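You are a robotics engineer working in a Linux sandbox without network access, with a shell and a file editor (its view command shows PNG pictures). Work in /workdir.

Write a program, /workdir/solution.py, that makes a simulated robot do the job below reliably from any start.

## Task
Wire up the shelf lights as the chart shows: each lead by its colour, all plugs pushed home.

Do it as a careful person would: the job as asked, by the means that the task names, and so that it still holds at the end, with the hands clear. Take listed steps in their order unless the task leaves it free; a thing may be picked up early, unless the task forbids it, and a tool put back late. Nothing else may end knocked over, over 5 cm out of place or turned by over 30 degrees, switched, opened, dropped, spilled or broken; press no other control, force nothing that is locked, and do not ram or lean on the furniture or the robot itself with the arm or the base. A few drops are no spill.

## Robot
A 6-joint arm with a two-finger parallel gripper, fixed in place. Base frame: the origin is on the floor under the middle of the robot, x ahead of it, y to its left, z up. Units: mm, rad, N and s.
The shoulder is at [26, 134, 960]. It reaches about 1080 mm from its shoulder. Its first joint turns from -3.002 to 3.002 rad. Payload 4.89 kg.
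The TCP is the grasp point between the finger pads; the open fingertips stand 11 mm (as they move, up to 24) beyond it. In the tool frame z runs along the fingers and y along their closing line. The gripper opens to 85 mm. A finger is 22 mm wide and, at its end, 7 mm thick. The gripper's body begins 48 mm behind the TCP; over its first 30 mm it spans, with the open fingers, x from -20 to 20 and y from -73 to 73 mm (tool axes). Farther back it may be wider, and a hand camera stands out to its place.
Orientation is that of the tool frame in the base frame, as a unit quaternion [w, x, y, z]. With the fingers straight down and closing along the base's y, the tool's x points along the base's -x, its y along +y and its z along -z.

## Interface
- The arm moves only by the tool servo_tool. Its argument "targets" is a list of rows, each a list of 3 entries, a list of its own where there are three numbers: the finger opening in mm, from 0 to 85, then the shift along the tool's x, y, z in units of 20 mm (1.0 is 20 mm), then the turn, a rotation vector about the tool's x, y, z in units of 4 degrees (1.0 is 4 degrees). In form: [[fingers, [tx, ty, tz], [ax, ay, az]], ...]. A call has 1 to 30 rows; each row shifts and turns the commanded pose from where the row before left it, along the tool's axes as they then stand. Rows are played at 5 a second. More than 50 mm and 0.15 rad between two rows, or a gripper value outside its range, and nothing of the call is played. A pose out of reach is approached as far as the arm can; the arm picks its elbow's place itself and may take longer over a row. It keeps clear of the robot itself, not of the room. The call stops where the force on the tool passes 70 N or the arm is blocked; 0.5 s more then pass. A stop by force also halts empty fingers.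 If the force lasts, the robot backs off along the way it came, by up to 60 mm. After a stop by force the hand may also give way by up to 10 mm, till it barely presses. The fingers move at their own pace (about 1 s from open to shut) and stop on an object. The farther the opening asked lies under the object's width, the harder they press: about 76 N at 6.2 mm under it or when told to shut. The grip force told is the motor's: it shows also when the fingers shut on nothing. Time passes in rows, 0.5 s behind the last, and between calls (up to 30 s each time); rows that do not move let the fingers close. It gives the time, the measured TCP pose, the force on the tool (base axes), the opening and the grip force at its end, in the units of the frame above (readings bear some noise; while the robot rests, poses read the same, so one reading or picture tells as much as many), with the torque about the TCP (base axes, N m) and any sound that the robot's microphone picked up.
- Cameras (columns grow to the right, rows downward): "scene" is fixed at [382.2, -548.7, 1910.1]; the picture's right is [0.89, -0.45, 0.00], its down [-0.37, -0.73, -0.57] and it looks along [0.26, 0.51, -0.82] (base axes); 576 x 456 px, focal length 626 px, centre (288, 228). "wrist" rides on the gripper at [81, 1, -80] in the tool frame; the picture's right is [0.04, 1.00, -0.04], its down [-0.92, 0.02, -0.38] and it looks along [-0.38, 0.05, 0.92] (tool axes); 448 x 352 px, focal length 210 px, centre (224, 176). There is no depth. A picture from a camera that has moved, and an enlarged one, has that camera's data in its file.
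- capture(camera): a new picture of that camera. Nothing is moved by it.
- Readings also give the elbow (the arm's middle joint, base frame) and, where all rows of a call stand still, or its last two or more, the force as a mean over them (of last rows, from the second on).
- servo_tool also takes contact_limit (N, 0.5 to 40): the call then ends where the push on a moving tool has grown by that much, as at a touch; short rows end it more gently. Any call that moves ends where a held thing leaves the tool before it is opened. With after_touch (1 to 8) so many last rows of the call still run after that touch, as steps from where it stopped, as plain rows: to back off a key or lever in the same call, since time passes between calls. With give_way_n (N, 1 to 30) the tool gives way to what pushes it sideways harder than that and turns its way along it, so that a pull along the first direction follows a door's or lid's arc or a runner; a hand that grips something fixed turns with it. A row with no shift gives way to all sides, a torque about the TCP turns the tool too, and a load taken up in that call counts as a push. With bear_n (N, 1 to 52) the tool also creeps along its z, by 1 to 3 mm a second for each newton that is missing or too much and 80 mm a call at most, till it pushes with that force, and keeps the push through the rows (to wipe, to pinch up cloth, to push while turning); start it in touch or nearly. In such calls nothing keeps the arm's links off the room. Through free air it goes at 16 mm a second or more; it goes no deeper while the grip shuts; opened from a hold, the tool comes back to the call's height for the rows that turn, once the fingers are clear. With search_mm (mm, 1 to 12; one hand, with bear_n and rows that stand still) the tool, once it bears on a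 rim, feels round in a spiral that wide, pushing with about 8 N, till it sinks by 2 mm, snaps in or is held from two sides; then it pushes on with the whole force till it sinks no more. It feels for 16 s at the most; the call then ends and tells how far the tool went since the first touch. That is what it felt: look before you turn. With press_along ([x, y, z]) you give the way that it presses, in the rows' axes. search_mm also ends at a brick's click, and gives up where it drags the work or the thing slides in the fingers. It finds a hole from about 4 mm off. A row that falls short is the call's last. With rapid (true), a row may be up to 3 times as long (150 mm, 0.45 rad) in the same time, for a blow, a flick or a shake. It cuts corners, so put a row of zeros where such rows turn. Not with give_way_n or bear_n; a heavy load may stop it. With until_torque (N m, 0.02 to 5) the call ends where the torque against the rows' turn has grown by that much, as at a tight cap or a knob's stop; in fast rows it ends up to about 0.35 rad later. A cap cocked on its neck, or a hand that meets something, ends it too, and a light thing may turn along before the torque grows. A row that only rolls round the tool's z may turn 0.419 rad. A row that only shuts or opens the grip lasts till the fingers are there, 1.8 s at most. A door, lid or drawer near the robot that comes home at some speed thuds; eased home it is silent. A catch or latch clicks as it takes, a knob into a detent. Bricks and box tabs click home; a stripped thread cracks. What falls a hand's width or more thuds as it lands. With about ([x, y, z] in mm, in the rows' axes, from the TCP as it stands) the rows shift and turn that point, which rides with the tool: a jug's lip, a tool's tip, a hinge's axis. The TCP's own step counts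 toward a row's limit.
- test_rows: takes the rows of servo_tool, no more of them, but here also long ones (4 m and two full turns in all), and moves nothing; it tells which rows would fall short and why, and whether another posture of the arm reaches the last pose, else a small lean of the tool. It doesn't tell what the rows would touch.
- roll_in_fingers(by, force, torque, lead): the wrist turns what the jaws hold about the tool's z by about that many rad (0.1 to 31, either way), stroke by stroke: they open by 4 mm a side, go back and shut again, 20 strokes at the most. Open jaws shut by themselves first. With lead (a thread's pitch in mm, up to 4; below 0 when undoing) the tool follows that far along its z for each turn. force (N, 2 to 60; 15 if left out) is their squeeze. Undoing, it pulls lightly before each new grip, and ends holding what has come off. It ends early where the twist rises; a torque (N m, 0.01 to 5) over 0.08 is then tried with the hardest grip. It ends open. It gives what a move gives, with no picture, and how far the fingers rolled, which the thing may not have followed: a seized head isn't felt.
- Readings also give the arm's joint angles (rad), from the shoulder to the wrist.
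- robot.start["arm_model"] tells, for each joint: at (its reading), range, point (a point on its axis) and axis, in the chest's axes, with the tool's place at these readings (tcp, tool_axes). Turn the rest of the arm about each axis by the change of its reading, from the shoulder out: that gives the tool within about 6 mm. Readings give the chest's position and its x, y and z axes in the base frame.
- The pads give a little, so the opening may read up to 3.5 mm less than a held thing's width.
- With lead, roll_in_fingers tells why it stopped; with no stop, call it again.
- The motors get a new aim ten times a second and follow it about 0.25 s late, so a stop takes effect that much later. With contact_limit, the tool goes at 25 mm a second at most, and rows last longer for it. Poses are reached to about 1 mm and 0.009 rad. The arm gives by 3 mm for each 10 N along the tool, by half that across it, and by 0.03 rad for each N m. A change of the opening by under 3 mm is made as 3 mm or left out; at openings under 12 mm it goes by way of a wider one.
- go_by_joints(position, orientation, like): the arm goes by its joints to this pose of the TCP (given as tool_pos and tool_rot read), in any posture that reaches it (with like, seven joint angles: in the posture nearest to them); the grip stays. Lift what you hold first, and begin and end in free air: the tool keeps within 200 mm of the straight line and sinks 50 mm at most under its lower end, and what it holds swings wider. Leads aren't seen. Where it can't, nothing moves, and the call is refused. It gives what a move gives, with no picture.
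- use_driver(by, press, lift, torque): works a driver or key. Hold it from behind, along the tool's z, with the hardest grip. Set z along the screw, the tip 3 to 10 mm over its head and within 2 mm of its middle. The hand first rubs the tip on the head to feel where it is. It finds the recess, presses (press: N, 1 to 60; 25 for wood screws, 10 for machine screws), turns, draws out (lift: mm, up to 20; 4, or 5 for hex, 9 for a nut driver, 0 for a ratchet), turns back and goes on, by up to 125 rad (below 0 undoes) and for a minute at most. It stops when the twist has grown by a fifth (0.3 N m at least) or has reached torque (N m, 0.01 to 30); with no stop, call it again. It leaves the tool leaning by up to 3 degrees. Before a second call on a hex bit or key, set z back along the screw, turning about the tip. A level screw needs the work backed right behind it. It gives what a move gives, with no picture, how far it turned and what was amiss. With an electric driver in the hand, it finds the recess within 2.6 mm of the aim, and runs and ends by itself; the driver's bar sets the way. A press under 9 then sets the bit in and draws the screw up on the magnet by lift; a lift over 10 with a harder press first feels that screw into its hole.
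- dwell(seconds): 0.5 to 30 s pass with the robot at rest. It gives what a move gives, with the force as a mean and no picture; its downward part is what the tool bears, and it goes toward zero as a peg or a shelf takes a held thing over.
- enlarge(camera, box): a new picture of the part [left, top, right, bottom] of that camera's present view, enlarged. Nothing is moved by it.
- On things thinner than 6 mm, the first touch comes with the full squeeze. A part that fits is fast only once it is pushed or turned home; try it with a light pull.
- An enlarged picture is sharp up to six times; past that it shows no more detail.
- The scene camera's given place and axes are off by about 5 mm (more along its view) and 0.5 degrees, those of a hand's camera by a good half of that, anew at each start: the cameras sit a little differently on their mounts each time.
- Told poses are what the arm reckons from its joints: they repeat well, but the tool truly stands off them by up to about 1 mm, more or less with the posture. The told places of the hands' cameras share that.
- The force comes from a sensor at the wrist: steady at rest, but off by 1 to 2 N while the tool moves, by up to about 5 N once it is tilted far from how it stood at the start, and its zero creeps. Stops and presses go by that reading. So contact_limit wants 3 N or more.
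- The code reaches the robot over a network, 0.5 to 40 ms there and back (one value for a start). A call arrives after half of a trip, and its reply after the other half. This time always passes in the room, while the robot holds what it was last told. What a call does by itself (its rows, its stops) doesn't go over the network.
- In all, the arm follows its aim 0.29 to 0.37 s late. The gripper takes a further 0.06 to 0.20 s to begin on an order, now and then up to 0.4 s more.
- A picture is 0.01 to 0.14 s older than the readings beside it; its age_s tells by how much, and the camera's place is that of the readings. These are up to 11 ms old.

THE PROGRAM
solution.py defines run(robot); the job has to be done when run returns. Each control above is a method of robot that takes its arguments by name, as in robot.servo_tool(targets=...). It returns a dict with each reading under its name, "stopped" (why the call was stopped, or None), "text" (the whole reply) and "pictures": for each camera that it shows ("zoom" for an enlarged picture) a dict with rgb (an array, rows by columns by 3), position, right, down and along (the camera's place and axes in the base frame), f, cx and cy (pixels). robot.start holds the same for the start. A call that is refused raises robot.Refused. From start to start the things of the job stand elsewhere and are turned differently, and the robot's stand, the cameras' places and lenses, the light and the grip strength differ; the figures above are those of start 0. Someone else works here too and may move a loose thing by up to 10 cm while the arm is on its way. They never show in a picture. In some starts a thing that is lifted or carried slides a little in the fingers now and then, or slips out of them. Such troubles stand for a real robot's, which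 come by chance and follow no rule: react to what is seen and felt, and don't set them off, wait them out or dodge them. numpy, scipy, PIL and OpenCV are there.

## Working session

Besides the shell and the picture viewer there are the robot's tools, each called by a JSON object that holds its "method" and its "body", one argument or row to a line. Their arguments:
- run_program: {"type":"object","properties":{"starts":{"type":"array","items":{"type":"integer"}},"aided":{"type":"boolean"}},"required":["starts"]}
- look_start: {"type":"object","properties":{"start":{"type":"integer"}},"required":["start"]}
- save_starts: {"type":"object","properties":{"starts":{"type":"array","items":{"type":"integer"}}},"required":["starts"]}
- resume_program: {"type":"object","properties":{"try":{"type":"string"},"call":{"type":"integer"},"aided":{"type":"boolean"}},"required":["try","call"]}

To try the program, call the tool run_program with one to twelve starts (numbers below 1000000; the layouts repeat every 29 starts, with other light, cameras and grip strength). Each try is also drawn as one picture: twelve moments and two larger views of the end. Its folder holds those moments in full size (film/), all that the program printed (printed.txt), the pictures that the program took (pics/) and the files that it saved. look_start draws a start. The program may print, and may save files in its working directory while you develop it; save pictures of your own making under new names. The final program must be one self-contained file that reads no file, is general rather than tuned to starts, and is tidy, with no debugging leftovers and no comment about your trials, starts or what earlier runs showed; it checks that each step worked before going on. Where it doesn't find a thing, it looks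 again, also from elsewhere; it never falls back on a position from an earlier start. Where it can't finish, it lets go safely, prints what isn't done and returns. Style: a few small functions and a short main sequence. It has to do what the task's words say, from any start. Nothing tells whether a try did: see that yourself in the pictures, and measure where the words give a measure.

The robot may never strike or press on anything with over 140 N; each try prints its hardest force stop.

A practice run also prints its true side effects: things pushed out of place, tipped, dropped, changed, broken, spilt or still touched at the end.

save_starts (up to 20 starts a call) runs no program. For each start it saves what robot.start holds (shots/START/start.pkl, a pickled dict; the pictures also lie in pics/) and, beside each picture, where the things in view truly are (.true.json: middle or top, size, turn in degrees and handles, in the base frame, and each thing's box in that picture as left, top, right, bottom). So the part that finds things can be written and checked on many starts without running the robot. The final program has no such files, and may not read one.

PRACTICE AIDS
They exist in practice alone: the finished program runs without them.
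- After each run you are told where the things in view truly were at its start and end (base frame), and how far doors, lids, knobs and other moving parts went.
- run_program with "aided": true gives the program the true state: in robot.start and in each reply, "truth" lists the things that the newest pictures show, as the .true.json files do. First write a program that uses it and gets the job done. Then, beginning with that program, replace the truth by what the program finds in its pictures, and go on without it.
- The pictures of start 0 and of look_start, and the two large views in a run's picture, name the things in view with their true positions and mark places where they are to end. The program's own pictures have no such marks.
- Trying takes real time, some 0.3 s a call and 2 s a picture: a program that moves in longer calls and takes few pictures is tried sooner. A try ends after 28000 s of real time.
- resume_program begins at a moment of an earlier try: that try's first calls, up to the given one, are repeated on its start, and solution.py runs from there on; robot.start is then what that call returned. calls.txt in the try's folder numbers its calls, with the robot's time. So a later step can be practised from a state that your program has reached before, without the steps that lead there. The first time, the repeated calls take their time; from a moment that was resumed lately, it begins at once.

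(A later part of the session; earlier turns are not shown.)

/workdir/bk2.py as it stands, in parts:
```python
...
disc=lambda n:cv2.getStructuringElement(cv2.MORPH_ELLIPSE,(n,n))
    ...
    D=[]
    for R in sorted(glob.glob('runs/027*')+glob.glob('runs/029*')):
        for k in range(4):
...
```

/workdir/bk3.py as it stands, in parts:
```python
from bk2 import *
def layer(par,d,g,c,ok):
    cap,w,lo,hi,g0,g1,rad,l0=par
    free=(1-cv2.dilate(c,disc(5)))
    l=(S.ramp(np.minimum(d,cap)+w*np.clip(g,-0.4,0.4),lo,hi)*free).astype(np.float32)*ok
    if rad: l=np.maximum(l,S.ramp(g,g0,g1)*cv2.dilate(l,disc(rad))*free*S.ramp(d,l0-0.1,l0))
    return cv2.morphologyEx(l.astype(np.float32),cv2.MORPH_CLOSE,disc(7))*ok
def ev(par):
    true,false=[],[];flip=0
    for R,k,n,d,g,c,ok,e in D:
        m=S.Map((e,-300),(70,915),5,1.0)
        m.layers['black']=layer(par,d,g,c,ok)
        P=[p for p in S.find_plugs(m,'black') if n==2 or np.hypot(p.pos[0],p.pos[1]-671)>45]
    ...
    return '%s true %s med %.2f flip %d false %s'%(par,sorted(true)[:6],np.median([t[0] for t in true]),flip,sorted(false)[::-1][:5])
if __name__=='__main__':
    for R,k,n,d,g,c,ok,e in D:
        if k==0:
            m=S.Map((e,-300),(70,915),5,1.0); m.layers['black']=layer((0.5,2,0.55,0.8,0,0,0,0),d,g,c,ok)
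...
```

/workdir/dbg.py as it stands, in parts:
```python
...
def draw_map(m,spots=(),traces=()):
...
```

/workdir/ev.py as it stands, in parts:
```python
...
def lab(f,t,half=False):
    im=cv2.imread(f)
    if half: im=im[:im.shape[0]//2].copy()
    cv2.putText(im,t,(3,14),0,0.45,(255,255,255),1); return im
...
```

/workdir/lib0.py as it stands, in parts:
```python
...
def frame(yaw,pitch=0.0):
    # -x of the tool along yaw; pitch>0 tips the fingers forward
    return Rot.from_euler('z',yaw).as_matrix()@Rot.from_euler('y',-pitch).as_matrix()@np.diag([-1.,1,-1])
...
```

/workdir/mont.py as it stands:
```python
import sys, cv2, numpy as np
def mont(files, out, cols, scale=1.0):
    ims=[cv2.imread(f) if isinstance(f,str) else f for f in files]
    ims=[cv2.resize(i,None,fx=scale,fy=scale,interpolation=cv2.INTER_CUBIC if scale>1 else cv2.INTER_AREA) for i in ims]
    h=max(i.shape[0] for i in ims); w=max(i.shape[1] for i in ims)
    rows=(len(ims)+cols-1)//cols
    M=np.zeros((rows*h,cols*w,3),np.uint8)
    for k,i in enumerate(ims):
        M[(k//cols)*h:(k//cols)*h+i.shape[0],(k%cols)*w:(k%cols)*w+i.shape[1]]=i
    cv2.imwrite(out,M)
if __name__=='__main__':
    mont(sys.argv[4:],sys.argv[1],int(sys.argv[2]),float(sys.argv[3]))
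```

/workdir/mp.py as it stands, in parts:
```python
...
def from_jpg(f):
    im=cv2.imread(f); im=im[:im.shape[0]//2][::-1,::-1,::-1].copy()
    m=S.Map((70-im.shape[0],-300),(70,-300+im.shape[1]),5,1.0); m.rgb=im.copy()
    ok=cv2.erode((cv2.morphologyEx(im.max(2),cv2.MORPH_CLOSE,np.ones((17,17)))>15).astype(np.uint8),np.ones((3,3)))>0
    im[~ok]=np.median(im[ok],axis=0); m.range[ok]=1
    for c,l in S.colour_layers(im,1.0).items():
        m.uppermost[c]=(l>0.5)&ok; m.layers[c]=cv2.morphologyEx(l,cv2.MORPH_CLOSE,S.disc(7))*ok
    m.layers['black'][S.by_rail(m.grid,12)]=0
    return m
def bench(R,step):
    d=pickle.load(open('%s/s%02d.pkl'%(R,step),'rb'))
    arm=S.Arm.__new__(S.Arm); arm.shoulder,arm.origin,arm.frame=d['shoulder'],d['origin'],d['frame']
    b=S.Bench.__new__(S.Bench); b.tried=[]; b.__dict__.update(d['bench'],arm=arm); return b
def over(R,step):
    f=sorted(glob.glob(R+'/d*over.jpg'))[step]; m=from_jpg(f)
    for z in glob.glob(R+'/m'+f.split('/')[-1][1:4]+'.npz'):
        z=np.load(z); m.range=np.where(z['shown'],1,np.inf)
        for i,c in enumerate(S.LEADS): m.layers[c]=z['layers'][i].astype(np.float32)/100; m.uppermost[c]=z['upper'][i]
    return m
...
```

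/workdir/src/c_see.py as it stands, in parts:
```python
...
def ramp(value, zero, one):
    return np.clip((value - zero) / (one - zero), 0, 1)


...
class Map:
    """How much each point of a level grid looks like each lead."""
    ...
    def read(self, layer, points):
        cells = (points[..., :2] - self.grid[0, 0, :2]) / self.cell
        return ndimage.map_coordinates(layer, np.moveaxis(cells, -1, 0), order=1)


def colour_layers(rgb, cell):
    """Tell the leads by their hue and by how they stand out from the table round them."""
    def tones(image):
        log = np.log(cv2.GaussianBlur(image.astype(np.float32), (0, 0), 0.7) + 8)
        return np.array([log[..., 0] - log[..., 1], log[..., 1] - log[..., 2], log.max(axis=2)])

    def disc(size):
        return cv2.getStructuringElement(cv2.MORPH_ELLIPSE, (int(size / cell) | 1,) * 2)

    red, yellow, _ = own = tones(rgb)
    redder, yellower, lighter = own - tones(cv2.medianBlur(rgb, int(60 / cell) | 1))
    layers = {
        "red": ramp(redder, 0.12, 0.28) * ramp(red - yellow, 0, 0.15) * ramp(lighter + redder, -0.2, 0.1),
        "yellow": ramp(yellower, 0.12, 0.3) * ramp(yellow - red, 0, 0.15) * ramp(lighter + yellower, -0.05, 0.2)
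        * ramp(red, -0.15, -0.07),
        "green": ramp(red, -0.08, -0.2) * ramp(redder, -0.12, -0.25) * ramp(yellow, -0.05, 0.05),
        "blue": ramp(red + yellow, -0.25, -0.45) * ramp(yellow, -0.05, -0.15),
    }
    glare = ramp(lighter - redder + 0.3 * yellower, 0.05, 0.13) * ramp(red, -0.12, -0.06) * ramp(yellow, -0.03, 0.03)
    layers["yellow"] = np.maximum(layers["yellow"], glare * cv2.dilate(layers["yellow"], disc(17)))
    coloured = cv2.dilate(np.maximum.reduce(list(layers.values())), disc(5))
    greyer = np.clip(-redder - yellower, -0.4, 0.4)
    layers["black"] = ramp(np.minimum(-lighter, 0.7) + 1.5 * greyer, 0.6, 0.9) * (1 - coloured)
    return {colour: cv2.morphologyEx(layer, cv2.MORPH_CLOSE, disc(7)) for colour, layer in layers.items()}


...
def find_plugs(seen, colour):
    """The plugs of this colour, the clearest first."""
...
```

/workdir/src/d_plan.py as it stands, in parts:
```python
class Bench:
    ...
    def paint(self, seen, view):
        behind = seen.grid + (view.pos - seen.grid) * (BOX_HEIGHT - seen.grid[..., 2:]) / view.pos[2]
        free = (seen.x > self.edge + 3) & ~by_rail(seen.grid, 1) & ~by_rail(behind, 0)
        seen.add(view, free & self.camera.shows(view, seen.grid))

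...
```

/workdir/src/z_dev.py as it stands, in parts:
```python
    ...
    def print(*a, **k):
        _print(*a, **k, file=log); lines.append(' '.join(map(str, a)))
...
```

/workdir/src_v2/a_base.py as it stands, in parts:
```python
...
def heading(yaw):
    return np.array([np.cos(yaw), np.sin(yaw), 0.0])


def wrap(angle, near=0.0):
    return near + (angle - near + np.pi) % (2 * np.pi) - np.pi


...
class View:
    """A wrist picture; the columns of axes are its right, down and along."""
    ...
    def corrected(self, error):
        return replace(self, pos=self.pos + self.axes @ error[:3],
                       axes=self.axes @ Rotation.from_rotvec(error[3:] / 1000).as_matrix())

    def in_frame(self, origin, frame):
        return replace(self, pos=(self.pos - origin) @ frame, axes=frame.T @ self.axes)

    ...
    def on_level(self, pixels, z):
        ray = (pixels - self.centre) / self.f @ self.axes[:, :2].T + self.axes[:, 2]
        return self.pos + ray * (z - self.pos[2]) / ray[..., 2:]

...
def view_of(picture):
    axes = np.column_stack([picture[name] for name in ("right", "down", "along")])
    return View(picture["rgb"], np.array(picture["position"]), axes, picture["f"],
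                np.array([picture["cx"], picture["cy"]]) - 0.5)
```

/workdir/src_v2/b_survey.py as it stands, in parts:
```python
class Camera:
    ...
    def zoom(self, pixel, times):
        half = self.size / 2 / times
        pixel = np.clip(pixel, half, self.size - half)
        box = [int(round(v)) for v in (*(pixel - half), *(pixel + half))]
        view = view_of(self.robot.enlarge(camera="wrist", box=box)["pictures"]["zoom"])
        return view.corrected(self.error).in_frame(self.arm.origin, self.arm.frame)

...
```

View /workdir/v/a.png

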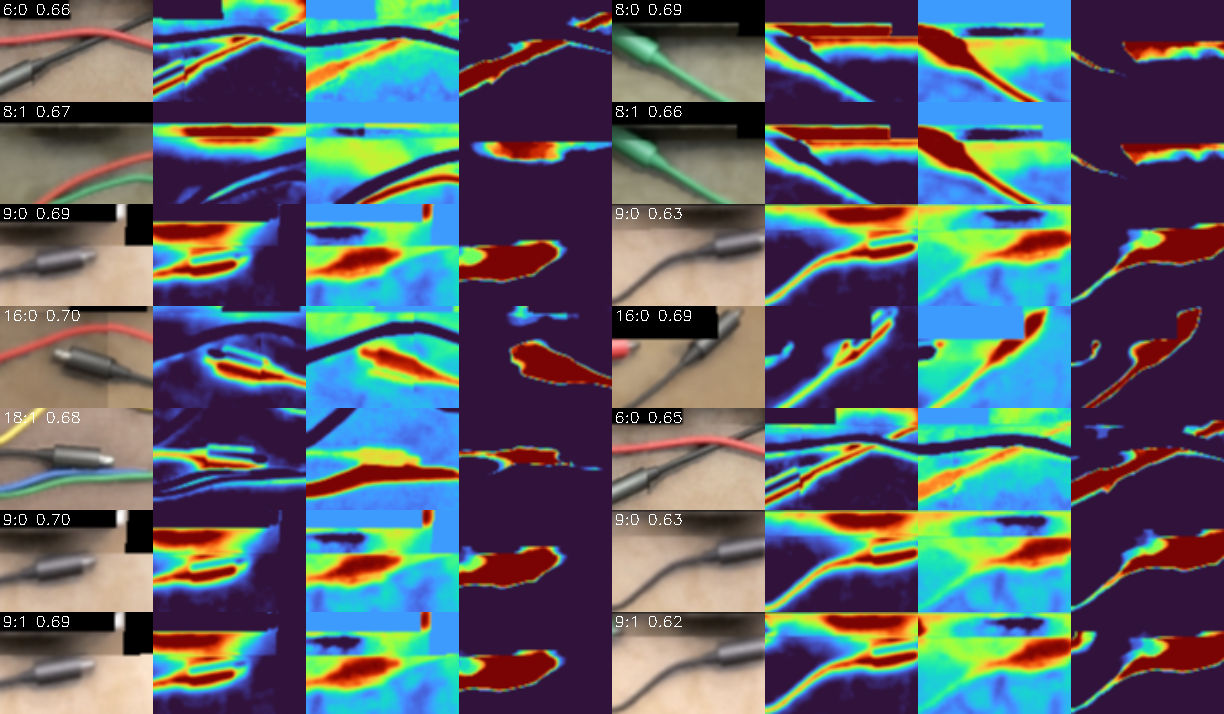

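```bash
cd /workdir && python3 - <<'E'
s=open('bk3.py').read()
s=s.replace("S.ramp(g,g0,g1)*cv2","S.ramp(g-l0*np.abs(d),g0,g1)*cv2").replace("*S.ramp(d,l0-0.1,l0)","")
s=s[:s.index("if __name__")]+"""if __name__=='__main__':
    for r in Pool(2).map(ev,[(0.5,2,0.55,0.8,0.08,0.16,17,0.35),(0.5,2,0.55,0.8,0.1,0.18,17,0.35),(0.5,2,0.55,0.8,0.1,0.16,17,0.25),(0.7,1.5,0.6,0.9,0.08,0.16,21,0.25),(0.7,1.5,0.6,0.9,0.1,0.16,21,0.2),(0.6,1.7,0.55,0.85,0.1,0.16,21,0.25),(0.6,2,0.6,0.9,0.1,0.16,21,0.25),(0.6,2,0.6,0.9,0.12,0.18,21,0.2)]): print(r)
"""
open('bk3.py','w').write(s)
E
python3 bk3.py
```

```text
(0.5, 2, 0.55, 0.8, 0.08, 0.16, 17, 0.35) true [(0.0, '18:3'), (0.64, '18:1'), (0.68, '9:1'), (0.69, '16:0'), (0.69, '9:0'), (0.69, '9:2')] med 0.84 flip 4 false [(0.68, -19), (0.66, -19), (0.66, -19), (0.66, -19), (0.65, -20)]
(0.5, 2, 0.55, 0.8, 0.1, 0.18, 17, 0.35) true [(0.64, '18:1'), (0.67, '9:0'), (0.67, '9:1'), (0.67, '9:2'), (0.68, '18:3'), (0.68, '9:0')] med 0.84 flip 6 false [(0.67, -29), (0.66, -29), (0.65, -29), (0.65, -30), (0.64, -30)]
(0.5, 2, 0.55, 0.8, 0.1, 0.16, 17, 0.25) true [(0.0, '18:3'), (0.65, '18:1'), (0.68, '9:1'), (0.69, '16:0'), (0.69, '9:0'), (0.69, '9:2')] med 0.84 flip 4 false [(0.69, -19), (0.67, -19), (0.67, -19), (0.67, -19), (0.66, -19)]
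(0.7, 1.5, 0.6, 0.9, 0.08, 0.16, 21, 0.25) true [(0.0, '18:1'), (0.0, '18:3'), (0.65, '18:2'), (0.65, '9:0'), (0.65, '9:1'), (0.66, '9:2')] med 0.86 flip 4 false [(0.64, -18), (0.64, -22), (0.64, -23)]
(0.7, 1.5, 0.6, 0.9, 0.1, 0.16, 21, 0.2) true [(0.0, '18:1'), (0.0, '18:3'), (0.65, '9:0'), (0.65, '9:1'), (0.65, '9:2'), (0.66, '18:2')] med 0.86 flip 4 false [(0.65, -23), (0.64, -18), (0.64, -29)]
(0.6, 1.7, 0.55, 0.85, 0.1, 0.16, 21, 0.25) true [(0.0, '18:3'), (0.63, '18:1'), (0.65, '9:0'), (0.65, '9:1'), (0.65, '9:2'), (0.66, '9:0')] med 0.84 flip 4 false [(0.66, -19), (0.65, -19), (0.65, -22), (0.64, -29), (0.63, -29)]
(0.6, 2, 0.6, 0.9, 0.1, 0.16, 21, 0.25) true [(0.0, '18:3'), (0.62, '18:1'), (0.65, '9:1'), (0.66, '9:0'), (0.66, '9:0'), (0.66, '9:2')] med 0.85 flip 4 false [(0.67, -29), (0.65, -22), (0.65, -29), (0.64, -29), (0.64, -29)]
(0.6, 2, 0.6, 0.9, 0.12, 0.18, 21, 0.2) true [(0.0, '18:1'), (0.0, '18:3'), (0.66, '9:1'), (0.67, '18:2'), (0.67, '9:0'), (0.67, '9:2')] med 0.85 flip 5 false [(0.63, -29), (0.62, -29)]
```

```bash
cd /workdir && python3 - <<'E'
s=open('bk3.py').read()
a=s.index('def layer'); b=s.index('def ev')
s=s[:a]+'''def layer(par,d,g,c,ok):
    cap,w,lo,hi,g0,g1,rad,l0,mode=par
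    cl=lambda l:cv2.morphologyEx(l.astype(np.float32),cv2.MORPH_CLOSE,disc(7))
    free=(1-cv2.dilate(c,disc(5)))
    l=(S.ramp(np.minimum(d,cap)+w*np.clip(g,-0.4,0.4),lo,hi)).astype(np.float32)*ok
    if rad: l=np.maximum(l,S.ramp(g-l0*np.abs(d),g0,g1)*cv2.dilate(l*free,disc(rad)))
    if mode==0: return cl(l*free)*ok
    if mode==1: return cl(l*(1-cv2.dilate(c,disc(3))))*ok
    if mode==2: return cl(l*(1-c))*ok
    if mode==3: return np.maximum(cl(l*free),cv2.morphologyEx(cl(l*(1-c))*(1-c),cv2.MORPH_OPEN,disc(7)))*ok
'''+s[b:]
s=s[:s.index("if __name__")]+"""if __name__=='__main__':
    for r in Pool(2).map(ev,[p+(m,) for p in [(0.5,2,0.55,0.8,0.1,0.18,17,0.35),(0.7,1.5,0.6,0.9,0.1,0.16,21,0.2),(0.6,2,0.6,0.9,0.12,0.18,21,0.2)] for m in (1,3)]): print(r)
"""
open('bk3.py','w').write(s)
E
python3 bk3.py
```

```text
(0.5, 2, 0.55, 0.8, 0.1, 0.18, 17, 0.35, 1) true [(0.67, '9:0'), (0.67, '9:1'), (0.67, '9:2'), (0.68, '9:0'), (0.69, '16:0'), (0.69, '18:1')] med 0.84 flip 4 false [(0.68, -136), (0.67, -29), (0.66, -29), (0.65, -29), (0.65, -30)]
(0.5, 2, 0.55, 0.8, 0.1, 0.18, 17, 0.35, 3) true [(0.65, '18:3'), (0.67, '9:0'), (0.67, '9:1'), (0.67, '9:2'), (0.68, '9:0'), (0.69, '16:0')] med 0.84 flip 5 false [(0.73, -124), (0.67, -29), (0.67, -131), (0.66, -29), (0.65, -29)]
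(0.7, 1.5, 0.6, 0.9, 0.1, 0.16, 21, 0.2, 1) true [(0.65, '9:0'), (0.65, '9:1'), (0.65, '9:2'), (0.66, '18:3'), (0.66, '9:0'), (0.66, '9:3')] med 0.86 flip 3 false [(0.65, -23), (0.64, -18), (0.64, -29), (0.64, -136)]
(0.7, 1.5, 0.6, 0.9, 0.1, 0.16, 21, 0.2, 3) true [(0.65, '9:0'), (0.65, '9:1'), (0.65, '9:2'), (0.66, '9:0'), (0.66, '9:3'), (0.67, '18:1')] med 0.86 flip 6 false [(0.71, -123), (0.67, -133), (0.65, -23), (0.64, -18), (0.64, -29)]
(0.6, 2, 0.6, 0.9, 0.12, 0.18, 21, 0.2, 1) true [(0.63, '18:3'), (0.65, '18:1'), (0.66, '9:1'), (0.67, '9:0'), (0.67, '9:2'), (0.68, '16:0')] med 0.85 flip 3 false [(0.63, -29), (0.62, -29)]
(0.6, 2, 0.6, 0.9, 0.12, 0.18, 21, 0.2, 3) true [(0.66, '9:1'), (0.67, '18:3'), (0.67, '9:0'), (0.67, '9:2'), (0.68, '16:0'), (0.68, '9:0')] med 0.85 flip 5 false [(0.72, -124), (0.68, -131), (0.63, -29), (0.63, -132), (0.62, -29)]
```

```bash
cd /workdir && python3 - <<'E'
s=open('bk3.py').read()
s=s.replace("S.ramp(g-l0*np.abs(d),g0,g1)*","S.ramp(g-l0*np.abs(d),g0,g1)*S.ramp(d,0,0.1)*")
s=s[:s.index("if __name__")]+"""if __name__=='__main__':
    for r in Pool(2).map(ev,[p+(m,) for p in [(0.7,1.5,0.6,0.9,0.1,0.16,21,0.2),(0.7,1.5,0.6,0.9,0.08,0.14,21,0.2),(0.7,1.5,0.6,0.9,0.08,0.14,21,0.3),(0.6,2,0.6,0.9,0.1,0.16,21,0.2)] for m in (1,)]): print(r)
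"""
open('bk3.py','w').write(s)
E
python3 bk3.py
```

```text
(0.7, 1.5, 0.6, 0.9, 0.1, 0.16, 21, 0.2, 1) true [(0.65, '9:3'), (0.66, '18:1'), (0.66, '9:0'), (0.66, '9:1'), (0.66, '9:2'), (0.67, '9:0')] med 0.87 flip 1 false [(0.7, -136)]
(0.7, 1.5, 0.6, 0.9, 0.08, 0.14, 21, 0.2, 1) true [(0.65, '9:1'), (0.65, '9:2'), (0.66, '9:0'), (0.66, '9:3'), (0.67, '9:0'), (0.68, '18:1')] med 0.86 flip 0 false [(0.73, -17), (0.72, -136), (0.67, -16), (0.66, -16), (0.66, -16)]
(0.7, 1.5, 0.6, 0.9, 0.08, 0.14, 21, 0.3, 1) true [(0.64, '9:3'), (0.65, '9:0'), (0.65, '9:1'), (0.65, '9:2'), (0.66, '18:1'), (0.66, '9:0')] med 0.86 flip 1 false [(0.7, -136), (0.63, -28)]
(0.6, 2, 0.6, 0.9, 0.1, 0.16, 21, 0.2, 1) true [(0.66, '9:0'), (0.66, '9:1'), (0.66, '9:2'), (0.67, '9:0'), (0.68, '16:0'), (0.68, '18:1')] med 0.85 flip 1 false [(0.71, -136), (0.63, -28), (0.62, -17)]
```

```bash
cd /workdir && cat >> mp.py <<'E'
def views(R):
    d=pickle.load(open('%s/s00.pkl'%R,'rb')); b=bench(R,0)
    cam=S.Camera.__new__(S.Camera); cam.arm,cam.error,cam.mount,cam.size=b.arm,d['error'],S.View(**d['mount']),np.array([448,352]); b.camera=cam
    ps=sorted(glob.glob(R+'/pics/*zoom.png'),key=lambda f:int(f.split('/')[-1].split('_')[0]))
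    calls=[int(l.split()[0]) for l in open(R+'/calls.txt') if 'enlarge' in l]
    starts=[pickle.load(open(f,'rb'))['call'] for f in sorted(glob.glob(R+'/s[0-9][0-9].pkl'))]
    for p,c in zip(ps,calls):
        j=json.load(open(p[:-3]+'json'))
        if c>starts[0] and 2.2<j['f']/cam.mount.f<2.6:
            j['rgb']=cv2.imread(p)[...,::-1].copy(); v=S.view_of(j); b.arm.axes=b.arm.frame.T@v.axes@cam.mount.axes.T
            yield b,int(np.searchsorted(starts,c))-1,v.corrected(cam.error).in_frame(b.arm.origin,b.arm.frame)
E
cp -r src src_v3
cat > t7.py <<'E'
from mp import *
from mont import mont
import inspect
old=S.colour_layers
src=inspect.getsource(old)
a=src.index('    coloured =');b=src.index('    return {')
def variant(g0,g1,k,dil):
    s=src[:a]+'''    plain = 1 - cv2.dilate(np.maximum.reduce(list(layers.values())), disc(%s))
    greyer = np.clip(-redder - yellower, -0.4, 0.4)
    dark = ramp(np.minimum(-lighter, 0.7) + 1.5 * greyer, 0.6, 0.9) * plain
    sheen = ramp(greyer + %s * lighter, %s, %s) * ramp(lighter, 0, -0.1) * plain
    layers["black"] = np.maximum(dark, sheen * cv2.dilate(dark, disc(21)))
'''%(dil,k,g0,g1)+src[b:]
    ns=dict(vars(S)); exec(s,ns); return ns['colour_layers']
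V=[old,variant(0.1,0.16,0.2,5),variant(0.1,0.16,0.2,'5*cell')]
ims=[]
for R in sorted(glob.glob('runs/027*')+glob.glob('runs/029*')):
    for b,k,v in views(R):
        c=v.on_level(np.array([224.,176]),6.25)
        if abs(b.arm.axes[0,1])>0.999 and c[0]>-30 or k>(14 if '18' in R else 3): continue
        res=[]
        for f in V:
            S.colour_layers=f; m=S.Map(c-60,c+60,6.25,0.5); b.paint(m,v); res.append([p for p in S.find_plugs(m,'black') if np.linalg.norm(p.pos-c)<40][:1])
        if any(res):
            r=next(x for x in res if x)[0]
            t=' '.join('%.2f(%.1f %.2f)'%(x[0].score,(x[0].pos-r.pos)@S.heading(r.yaw),S.wrap(x[0].yaw-r.yaw)) if x else '-' for x in res)
            if not all(res) or min(x[0].score for x in res)<0.87 or max(abs(S.wrap(x[0].yaw-r.yaw)) for x in res)>0.04:
                print(R[9:],k,t); im=S.draw_map(m,res[-1]); cv2.putText(im,R[14:]+':%d'%k,(2,14),0,0.5,(255,255,255)); ims.append(im)
mont(ims,'v/a.png',8,0.7)
E
python3 t7.py
```

```text
start1 0 0.88(0.0 0.00) 0.86(0.8 0.01) 0.86(0.8 0.01)
start1 1 0.86(0.0 0.00) 0.85(0.4 0.00) 0.86(0.4 -0.02)
start1 2 0.84(0.0 0.00) 0.85(0.1 0.00) 0.95(-0.5 0.03)
start10 0 0.86(0.0 0.00) 0.85(0.0 0.00) 0.85(0.0 0.00)
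start3 0 0.84(0.0 0.00) 0.82(0.3 0.01) 0.82(0.3 0.01)
start3 1 0.88(0.0 0.00) 0.84(1.2 0.01) 0.85(1.2 0.01)
start6 1 0.82(0.0 0.00) 0.79(0.3 0.01) 0.85(0.3 0.03)
start8 0 0.87(0.0 0.00) 0.84(1.0 0.00) 0.84(1.0 0.00)
start8 1 0.84(0.0 0.00) 0.84(-0.1 0.00) 0.93(1.1 0.01)
start8 2 0.86(0.0 0.00) 0.83(0.9 0.01) 0.83(0.9 0.01)
start9 1 0.87(0.0 0.00) 0.84(1.1 0.00) 0.82(3.3 0.00)
start12 2 0.88(0.0 0.00) 0.86(0.9 0.00) 0.86(0.9 0.00)
start13 0 0.89(0.0 0.00) 0.87(0.8 0.01) 0.87(0.8 0.01)
start14 1 0.89(0.0 0.00) 0.86(1.0 0.00) 0.86(1.0 0.00)
start15 0 0.86(0.0 0.00) 0.83(1.1 0.01) 0.83(1.1 0.01)
start15 1 0.87(0.0 0.00) 0.82(1.6 -0.02) 0.81(1.9 -0.01)
start16 0 0.91(0.0 0.00) 0.86(1.3 0.00) 0.86(1.3 0.00)
start16 1 0.87(0.0 0.00) 0.85(1.3 0.00) 0.89(0.6 0.01)
start16 2 0.75(0.0 0.00) 0.75(0.0 0.00) 0.95(0.4 0.01)
start17 0 0.88(0.0 0.00) 0.87(0.0 0.00) 0.87(0.0 0.00)
start18 11 - - 0.78(0.0 0.00)
start18 13 - 0.65(0.0 0.00) 0.77(-2.4 -0.02)
start18 14 - - 0.77(0.0 0.00)
start19 0 0.84(0.0 0.00) 0.83(1.4 0.02) 0.83(1.4 0.02)
start20 2 0.86(0.0 0.00) 0.85(0.0 -0.01) 0.85(0.0 -0.01)
start9 1 0.88(0.0 0.00) 0.87(0.1 0.01) 0.87(2.2 0.00)
```

View /workdir/v/a.png

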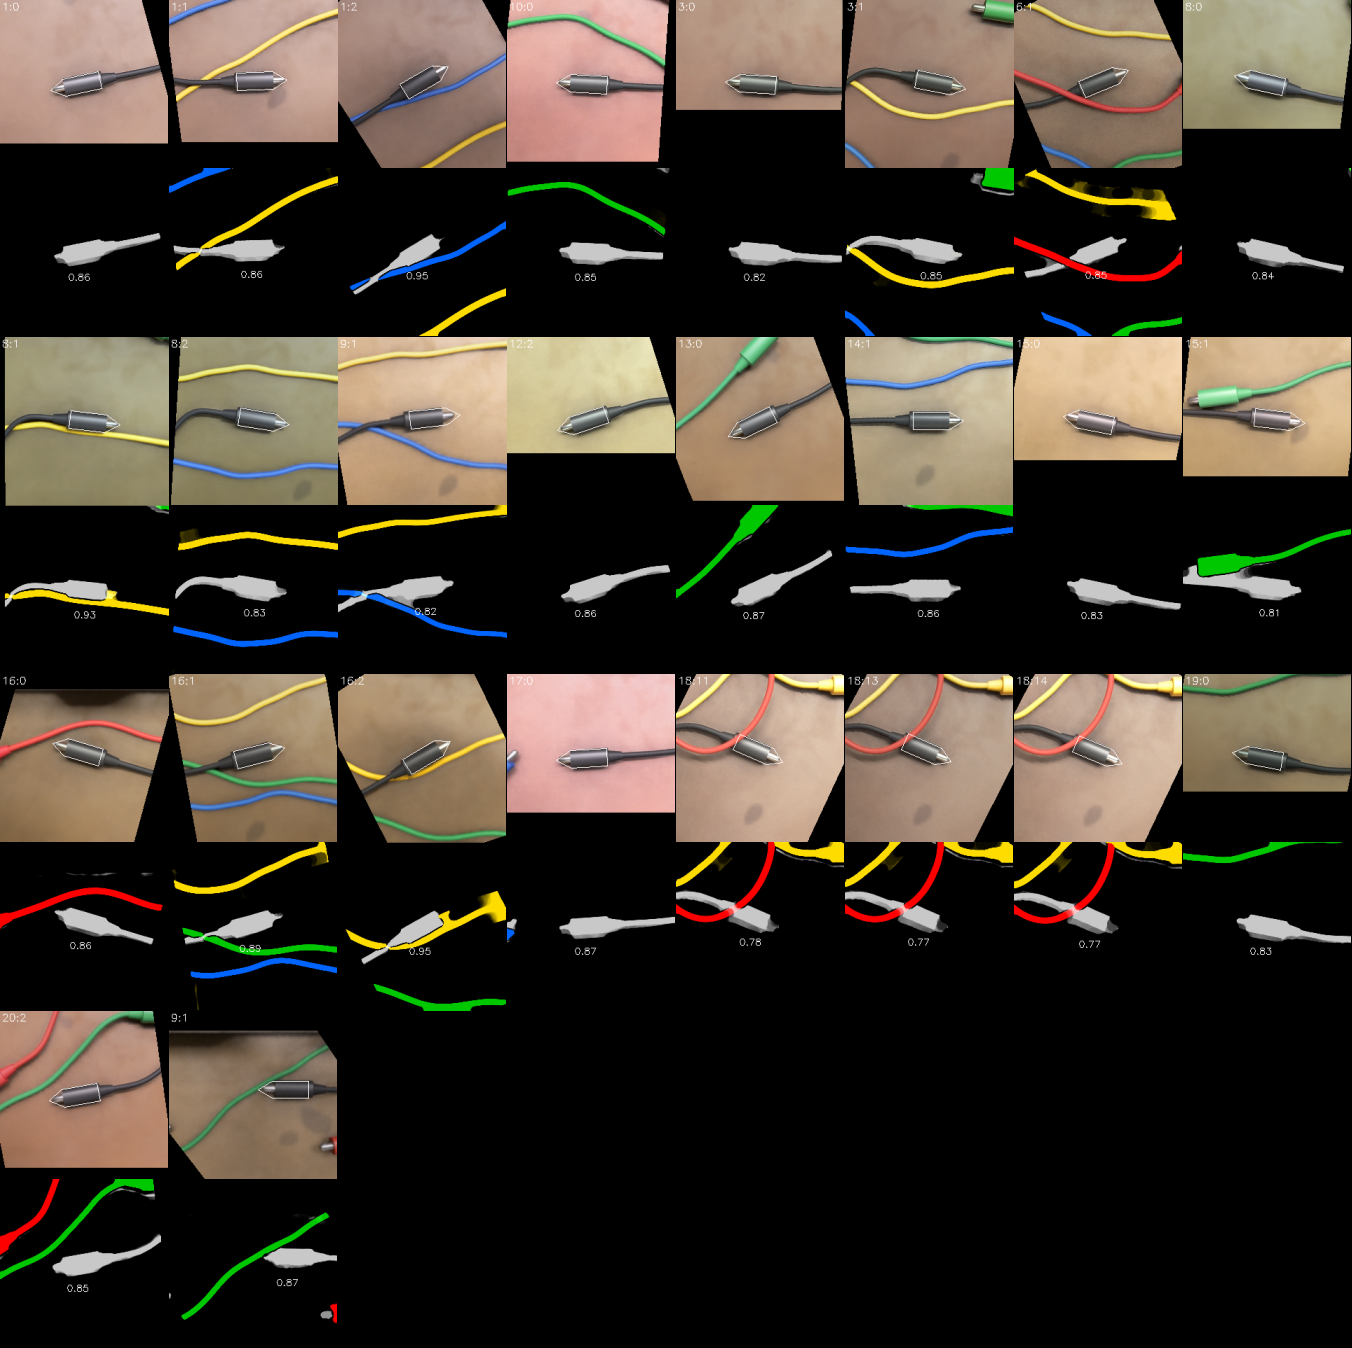

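```bash
cd /workdir && sed -i "s/^V=.*/V=[old,variant(1,2,0.2,'5*cell'),variant(0.13,0.19,0.2,'5*cell')]/; s/<0.87 or/<0.84 or/" t7.py && python3 t7.py
```

```text
start3 0 0.84(0.0 0.00) 0.84(0.0 0.00) 0.82(0.3 0.01)
start6 1 0.82(0.0 0.00) 0.88(-0.2 0.02) 0.86(0.3 0.03)
start8 1 0.84(0.0 0.00) 0.94(0.4 0.01) 0.93(0.9 0.01)
start8 2 0.86(0.0 0.00) 0.86(0.0 0.00) 0.84(0.8 0.01)
start15 0 0.86(0.0 0.00) 0.86(0.0 0.00) 0.84(0.6 0.00)
start15 1 0.87(0.0 0.00) 0.86(0.0 -0.02) 0.82(1.4 -0.01)
start16 2 0.75(0.0 0.00) 0.95(0.2 0.01) 0.95(0.4 0.01)
start18 11 - 0.74(0.0 0.00) 0.77(1.1 0.00)
start18 13 - 0.74(0.0 0.00) 0.77(0.2 -0.01)
start18 14 - 0.74(0.0 0.00) 0.77(1.1 0.00)
start19 0 0.84(0.0 0.00) 0.84(0.0 0.00) 0.83(1.4 0.02)
```

```bash
cd /workdir && cat > ov2.py <<'E'
import sys,cv2,numpy as np
from ev import *
from mont import mont
ims=[]
for a in sys.argv[2:]:
    r,ks=a.split(':'); fs=sorted(glob.glob('runs/'+r+'/d*over.jpg'))
    for k in map(int,ks.split(',')):
        im=lab(fs[k],'',True)[50:].copy(); cv2.putText(im,'%s:%d'%(r[9:],k),(20,16),0,0.6,(255,255,255),1); ims.append(im)
mont(ims,'v/a.png',2 if len(ims)>3 else 1,float(sys.argv[1]))
E
python3 ov2.py 0.7 029_start14:4,6,8,10 029_start15:1,2,3,4
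```

```text
(no output)
```

View /workdir/v/a.png

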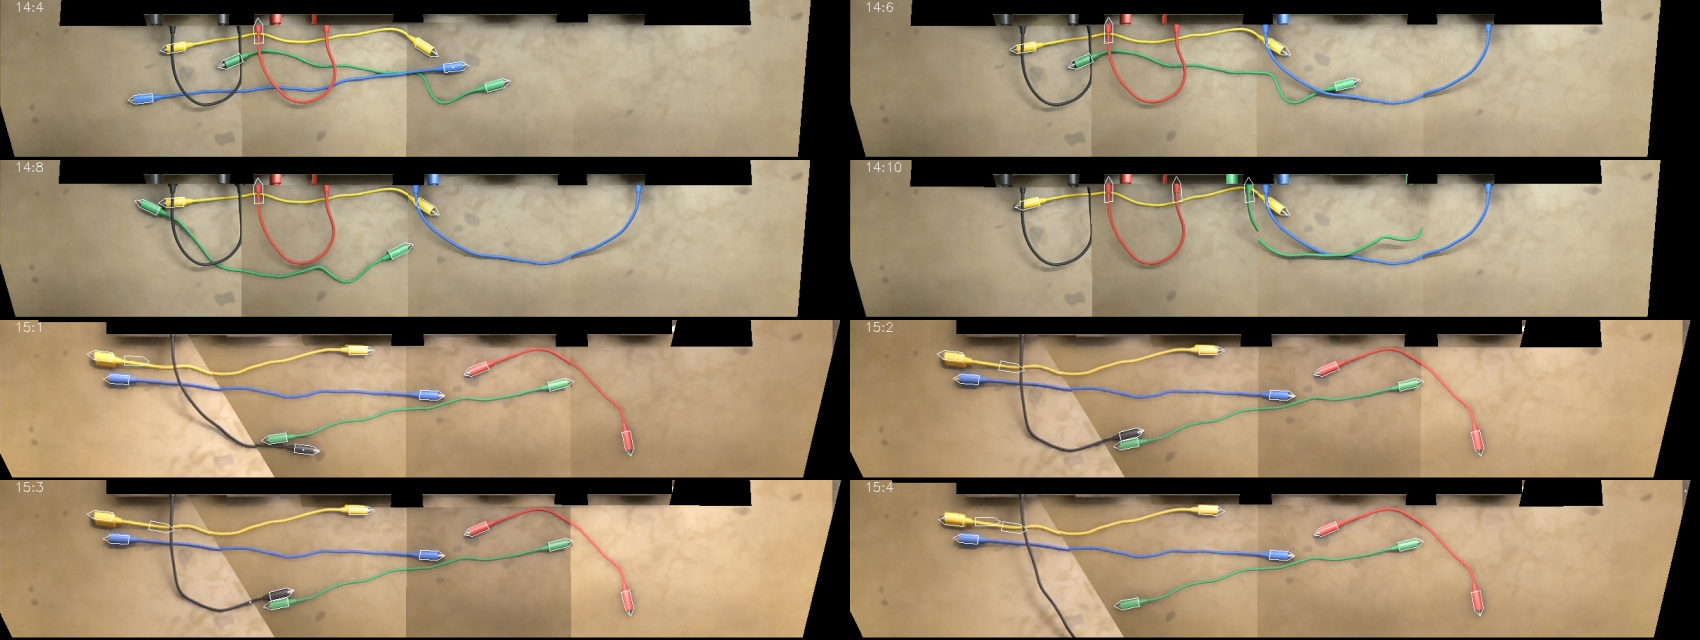

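```bash
cd /workdir && cat land.py | head -40; python3 land.py runs/029* 2>&1 | head -90
```

```text
from mp import *
from ev import steps
import re,sys
num=lambda s:[float(x) for x in re.findall(r'-?\d+\.?\d*',s)]
T,A={},[]
for R in sorted(sum((glob.glob('runs/%s*'%a) for a in sys.argv[1:]),[])):
    st=steps(R)
    for k,(h,g) in enumerate(st[:16]):
        if k+1>=len(st) or 'FAILED' in h or "'" not in h.split('\n')[0]: continue
        c=h.split("'")[1]; L=[l.strip() for l in h.split('\n')]
        t=[l for l in L if l.startswith('tail')]; a=[l for l in L if l.startswith('aside')]
        if not t and not a: continue
        b,m=rebuild(R,k+1); an=b.anchors(c)
        P=[p for p in S.find_plugs(m,c) if all(np.hypot(*(p.pos-q)[:2])>45 for q in an) and p.pos[1]>-250]
        if not P: continue
        if t:
            v=num(t[0]); p=P[0]; w=np.sign(an[0][1]-v[1])
            T.setdefault(c,[]).append('%d,%d>%d,%d'%(np.clip(v[0]+25,-125,-65),w*(v[4]-an[0][1]),p.pos[0],w*(an[0][1]-p.pos[1])))
        else:
            v=num(a[0]); beh=float(L[0].split(',')[-3]); aim=np.array(v[:3])+beh*S.heading(v[3]); p=min(P,key=lambda p:np.linalg.norm(p.pos-aim))
            A.append((round(S.LENGTHS[c]-np.hypot(*(aim-an[0])[:2])) if an else 999,c[:3],int(beh),int(np.hypot(*(p.pos-aim)[:2])),round(S.LENGTHS[c]-np.hypot(*(p.pos-an[0])[:2])) if an else 0))
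print('lane,end>x,dy')
for c in T: print(c,' '.join(sorted(T[c])))
print('slack colour behind miss slack2');print('; '.join(' '.join(map(str,a)) for a in sorted(A)))
lane,end>x,dy
slack colour behind miss slack2
```

```bash
cd /workdir && python3 land.py 027 029 2>&1 | head -90
```

```text
lane,end>x,dy
black -109,14>-135,216 -125,12>-164,196 -65,10>-104,230 -65,11>-83,204 -65,13>-165,190 -65,14>-101,214 -65,14>-112,202 -65,14>-112,202 -70,14>-88,225 -70,14>-89,225 -72,14>-119,215 -74,14>-119,208 -74,14>-67,221 -76,14>-116,199 -77,12>-120,210 -80,14>-140,191 -88,14>-128,195
red -104,36>-82,220 -107,38>-130,211 -108,17>-90,208 -117,44>-159,192 -120,60>-120,211 -125,50>-116,226 -125,50>-159,198 -125,56>-139,213 -125,73>-107,190 -65,13>-100,212 -65,17>-120,211 -65,18>-131,197 -65,33>-91,211 -65,42>-62,212 -73,23>-121,200 -83,26>-93,221 -86,27>-83,226
blue -125,102>-121,347 -125,31>-104,365 -125,31>-127,373 -125,31>-129,375 -125,31>-137,375 -125,31>-141,366 -125,32>-139,371 -125,49>-115,388 -125,55>-152,369 -125,69>-175,337 -125,88>-151,375 -125,89>-156,323 -65,26>-135,374 -65,35>-137,370 -65,36>-69,368 -70,70>-143,365 -71,15>-102,381 -90,61>-149,367
green -115,29>-183,320 -125,130>-90,315 -125,131>-115,285 -125,80>-139,314 -125,80>-28,301 -125,81>-88,332 -125,82>-120,319 -125,82>-126,335 -125,82>-139,326 -125,82>-171,321 -125,83>-104,304 -125,83>-129,334 -125,83>-35,298 -65,86>-141,335 -65,93>-72,305 -65,97>-45,320 -66,100>-17,310
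yellow -125,140>-104,236 -125,142>-101,237 -125,142>-109,244 -125,142>-110,244 -125,142>-118,222 -125,142>-128,238 -125,142>-130,242 -125,142>-139,241 -125,142>-140,240 -125,143>-124,235 -125,143>-95,193 -125,144>-136,251 -79,19>-56,301
slack colour behind miss slack2
29 red 0 2 30; 31 blu 0 15 46; 32 red 0 1 34; 41 blu 0 1 43; 45 red 0 6 51; 51 bla 0 1 52; 63 bla 0 2 66; 68 red 0 3 65; 70 bla 42 24 47; 70 blu 0 3 67; 72 blu 0 1 74; 78 blu 42 5 84; 78 gre 0 6 73; 87 bla 0 22 65; 88 bla 0 28 59; 91 bla 0 2 90; 91 bla 0 27 65; 101 red 0 1 100; 105 bla 0 28 77; 111 bla 72 23 88; 111 red 66 70 41; 112 gre 0 1 111; 112 gre 42 4 115; 113 bla 78 29 85; 114 bla 0 1 113; 116 bla 0 48 71; 116 red 0 6 110; 116 red 0 26 89; 116 yel 42 3 115; 122 red 0 65 172; 130 red 0 60 170; 133 red 150 44 161; 137 red 0 6 135; 211 gre 186 167 106; 999 bla 0 0 0; 999 blu 0 1 0; 999 blu 0 1 0; 999 blu 48 5 0; 999 gre 0 0 0; 999 gre 0 1 0; 999 gre 0 1 0; 999 gre 0 12 0; 999 gre 0 13 0; 999 gre 0 13 0; 999 gre 42 1 0; 999 gre 42 2 0; 999 gre 42 11 0; 999 gre 54 4 0; 999 gre 82 26 0; 999 gre 144 28 0; 999 gre 186 294 0; 999 gre 202 23 0; 999 red 0 0 0; 999 red 0 0 0; 999 red 0 1 0; 999 red 0 1 0; 999 red 42 2 0; 999 red 90 5 0; 999 red 114 10 0; 999 red 198 8 0; 999 yel 0 1 0; 999 yel 42 2 0; 999 yel 42 3 0; 999 yel 48 3 0; 999 yel 48 8 0; 999 yel 48 11 0; 999 yel 132 5 0; 999 yel 192 18 0
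```

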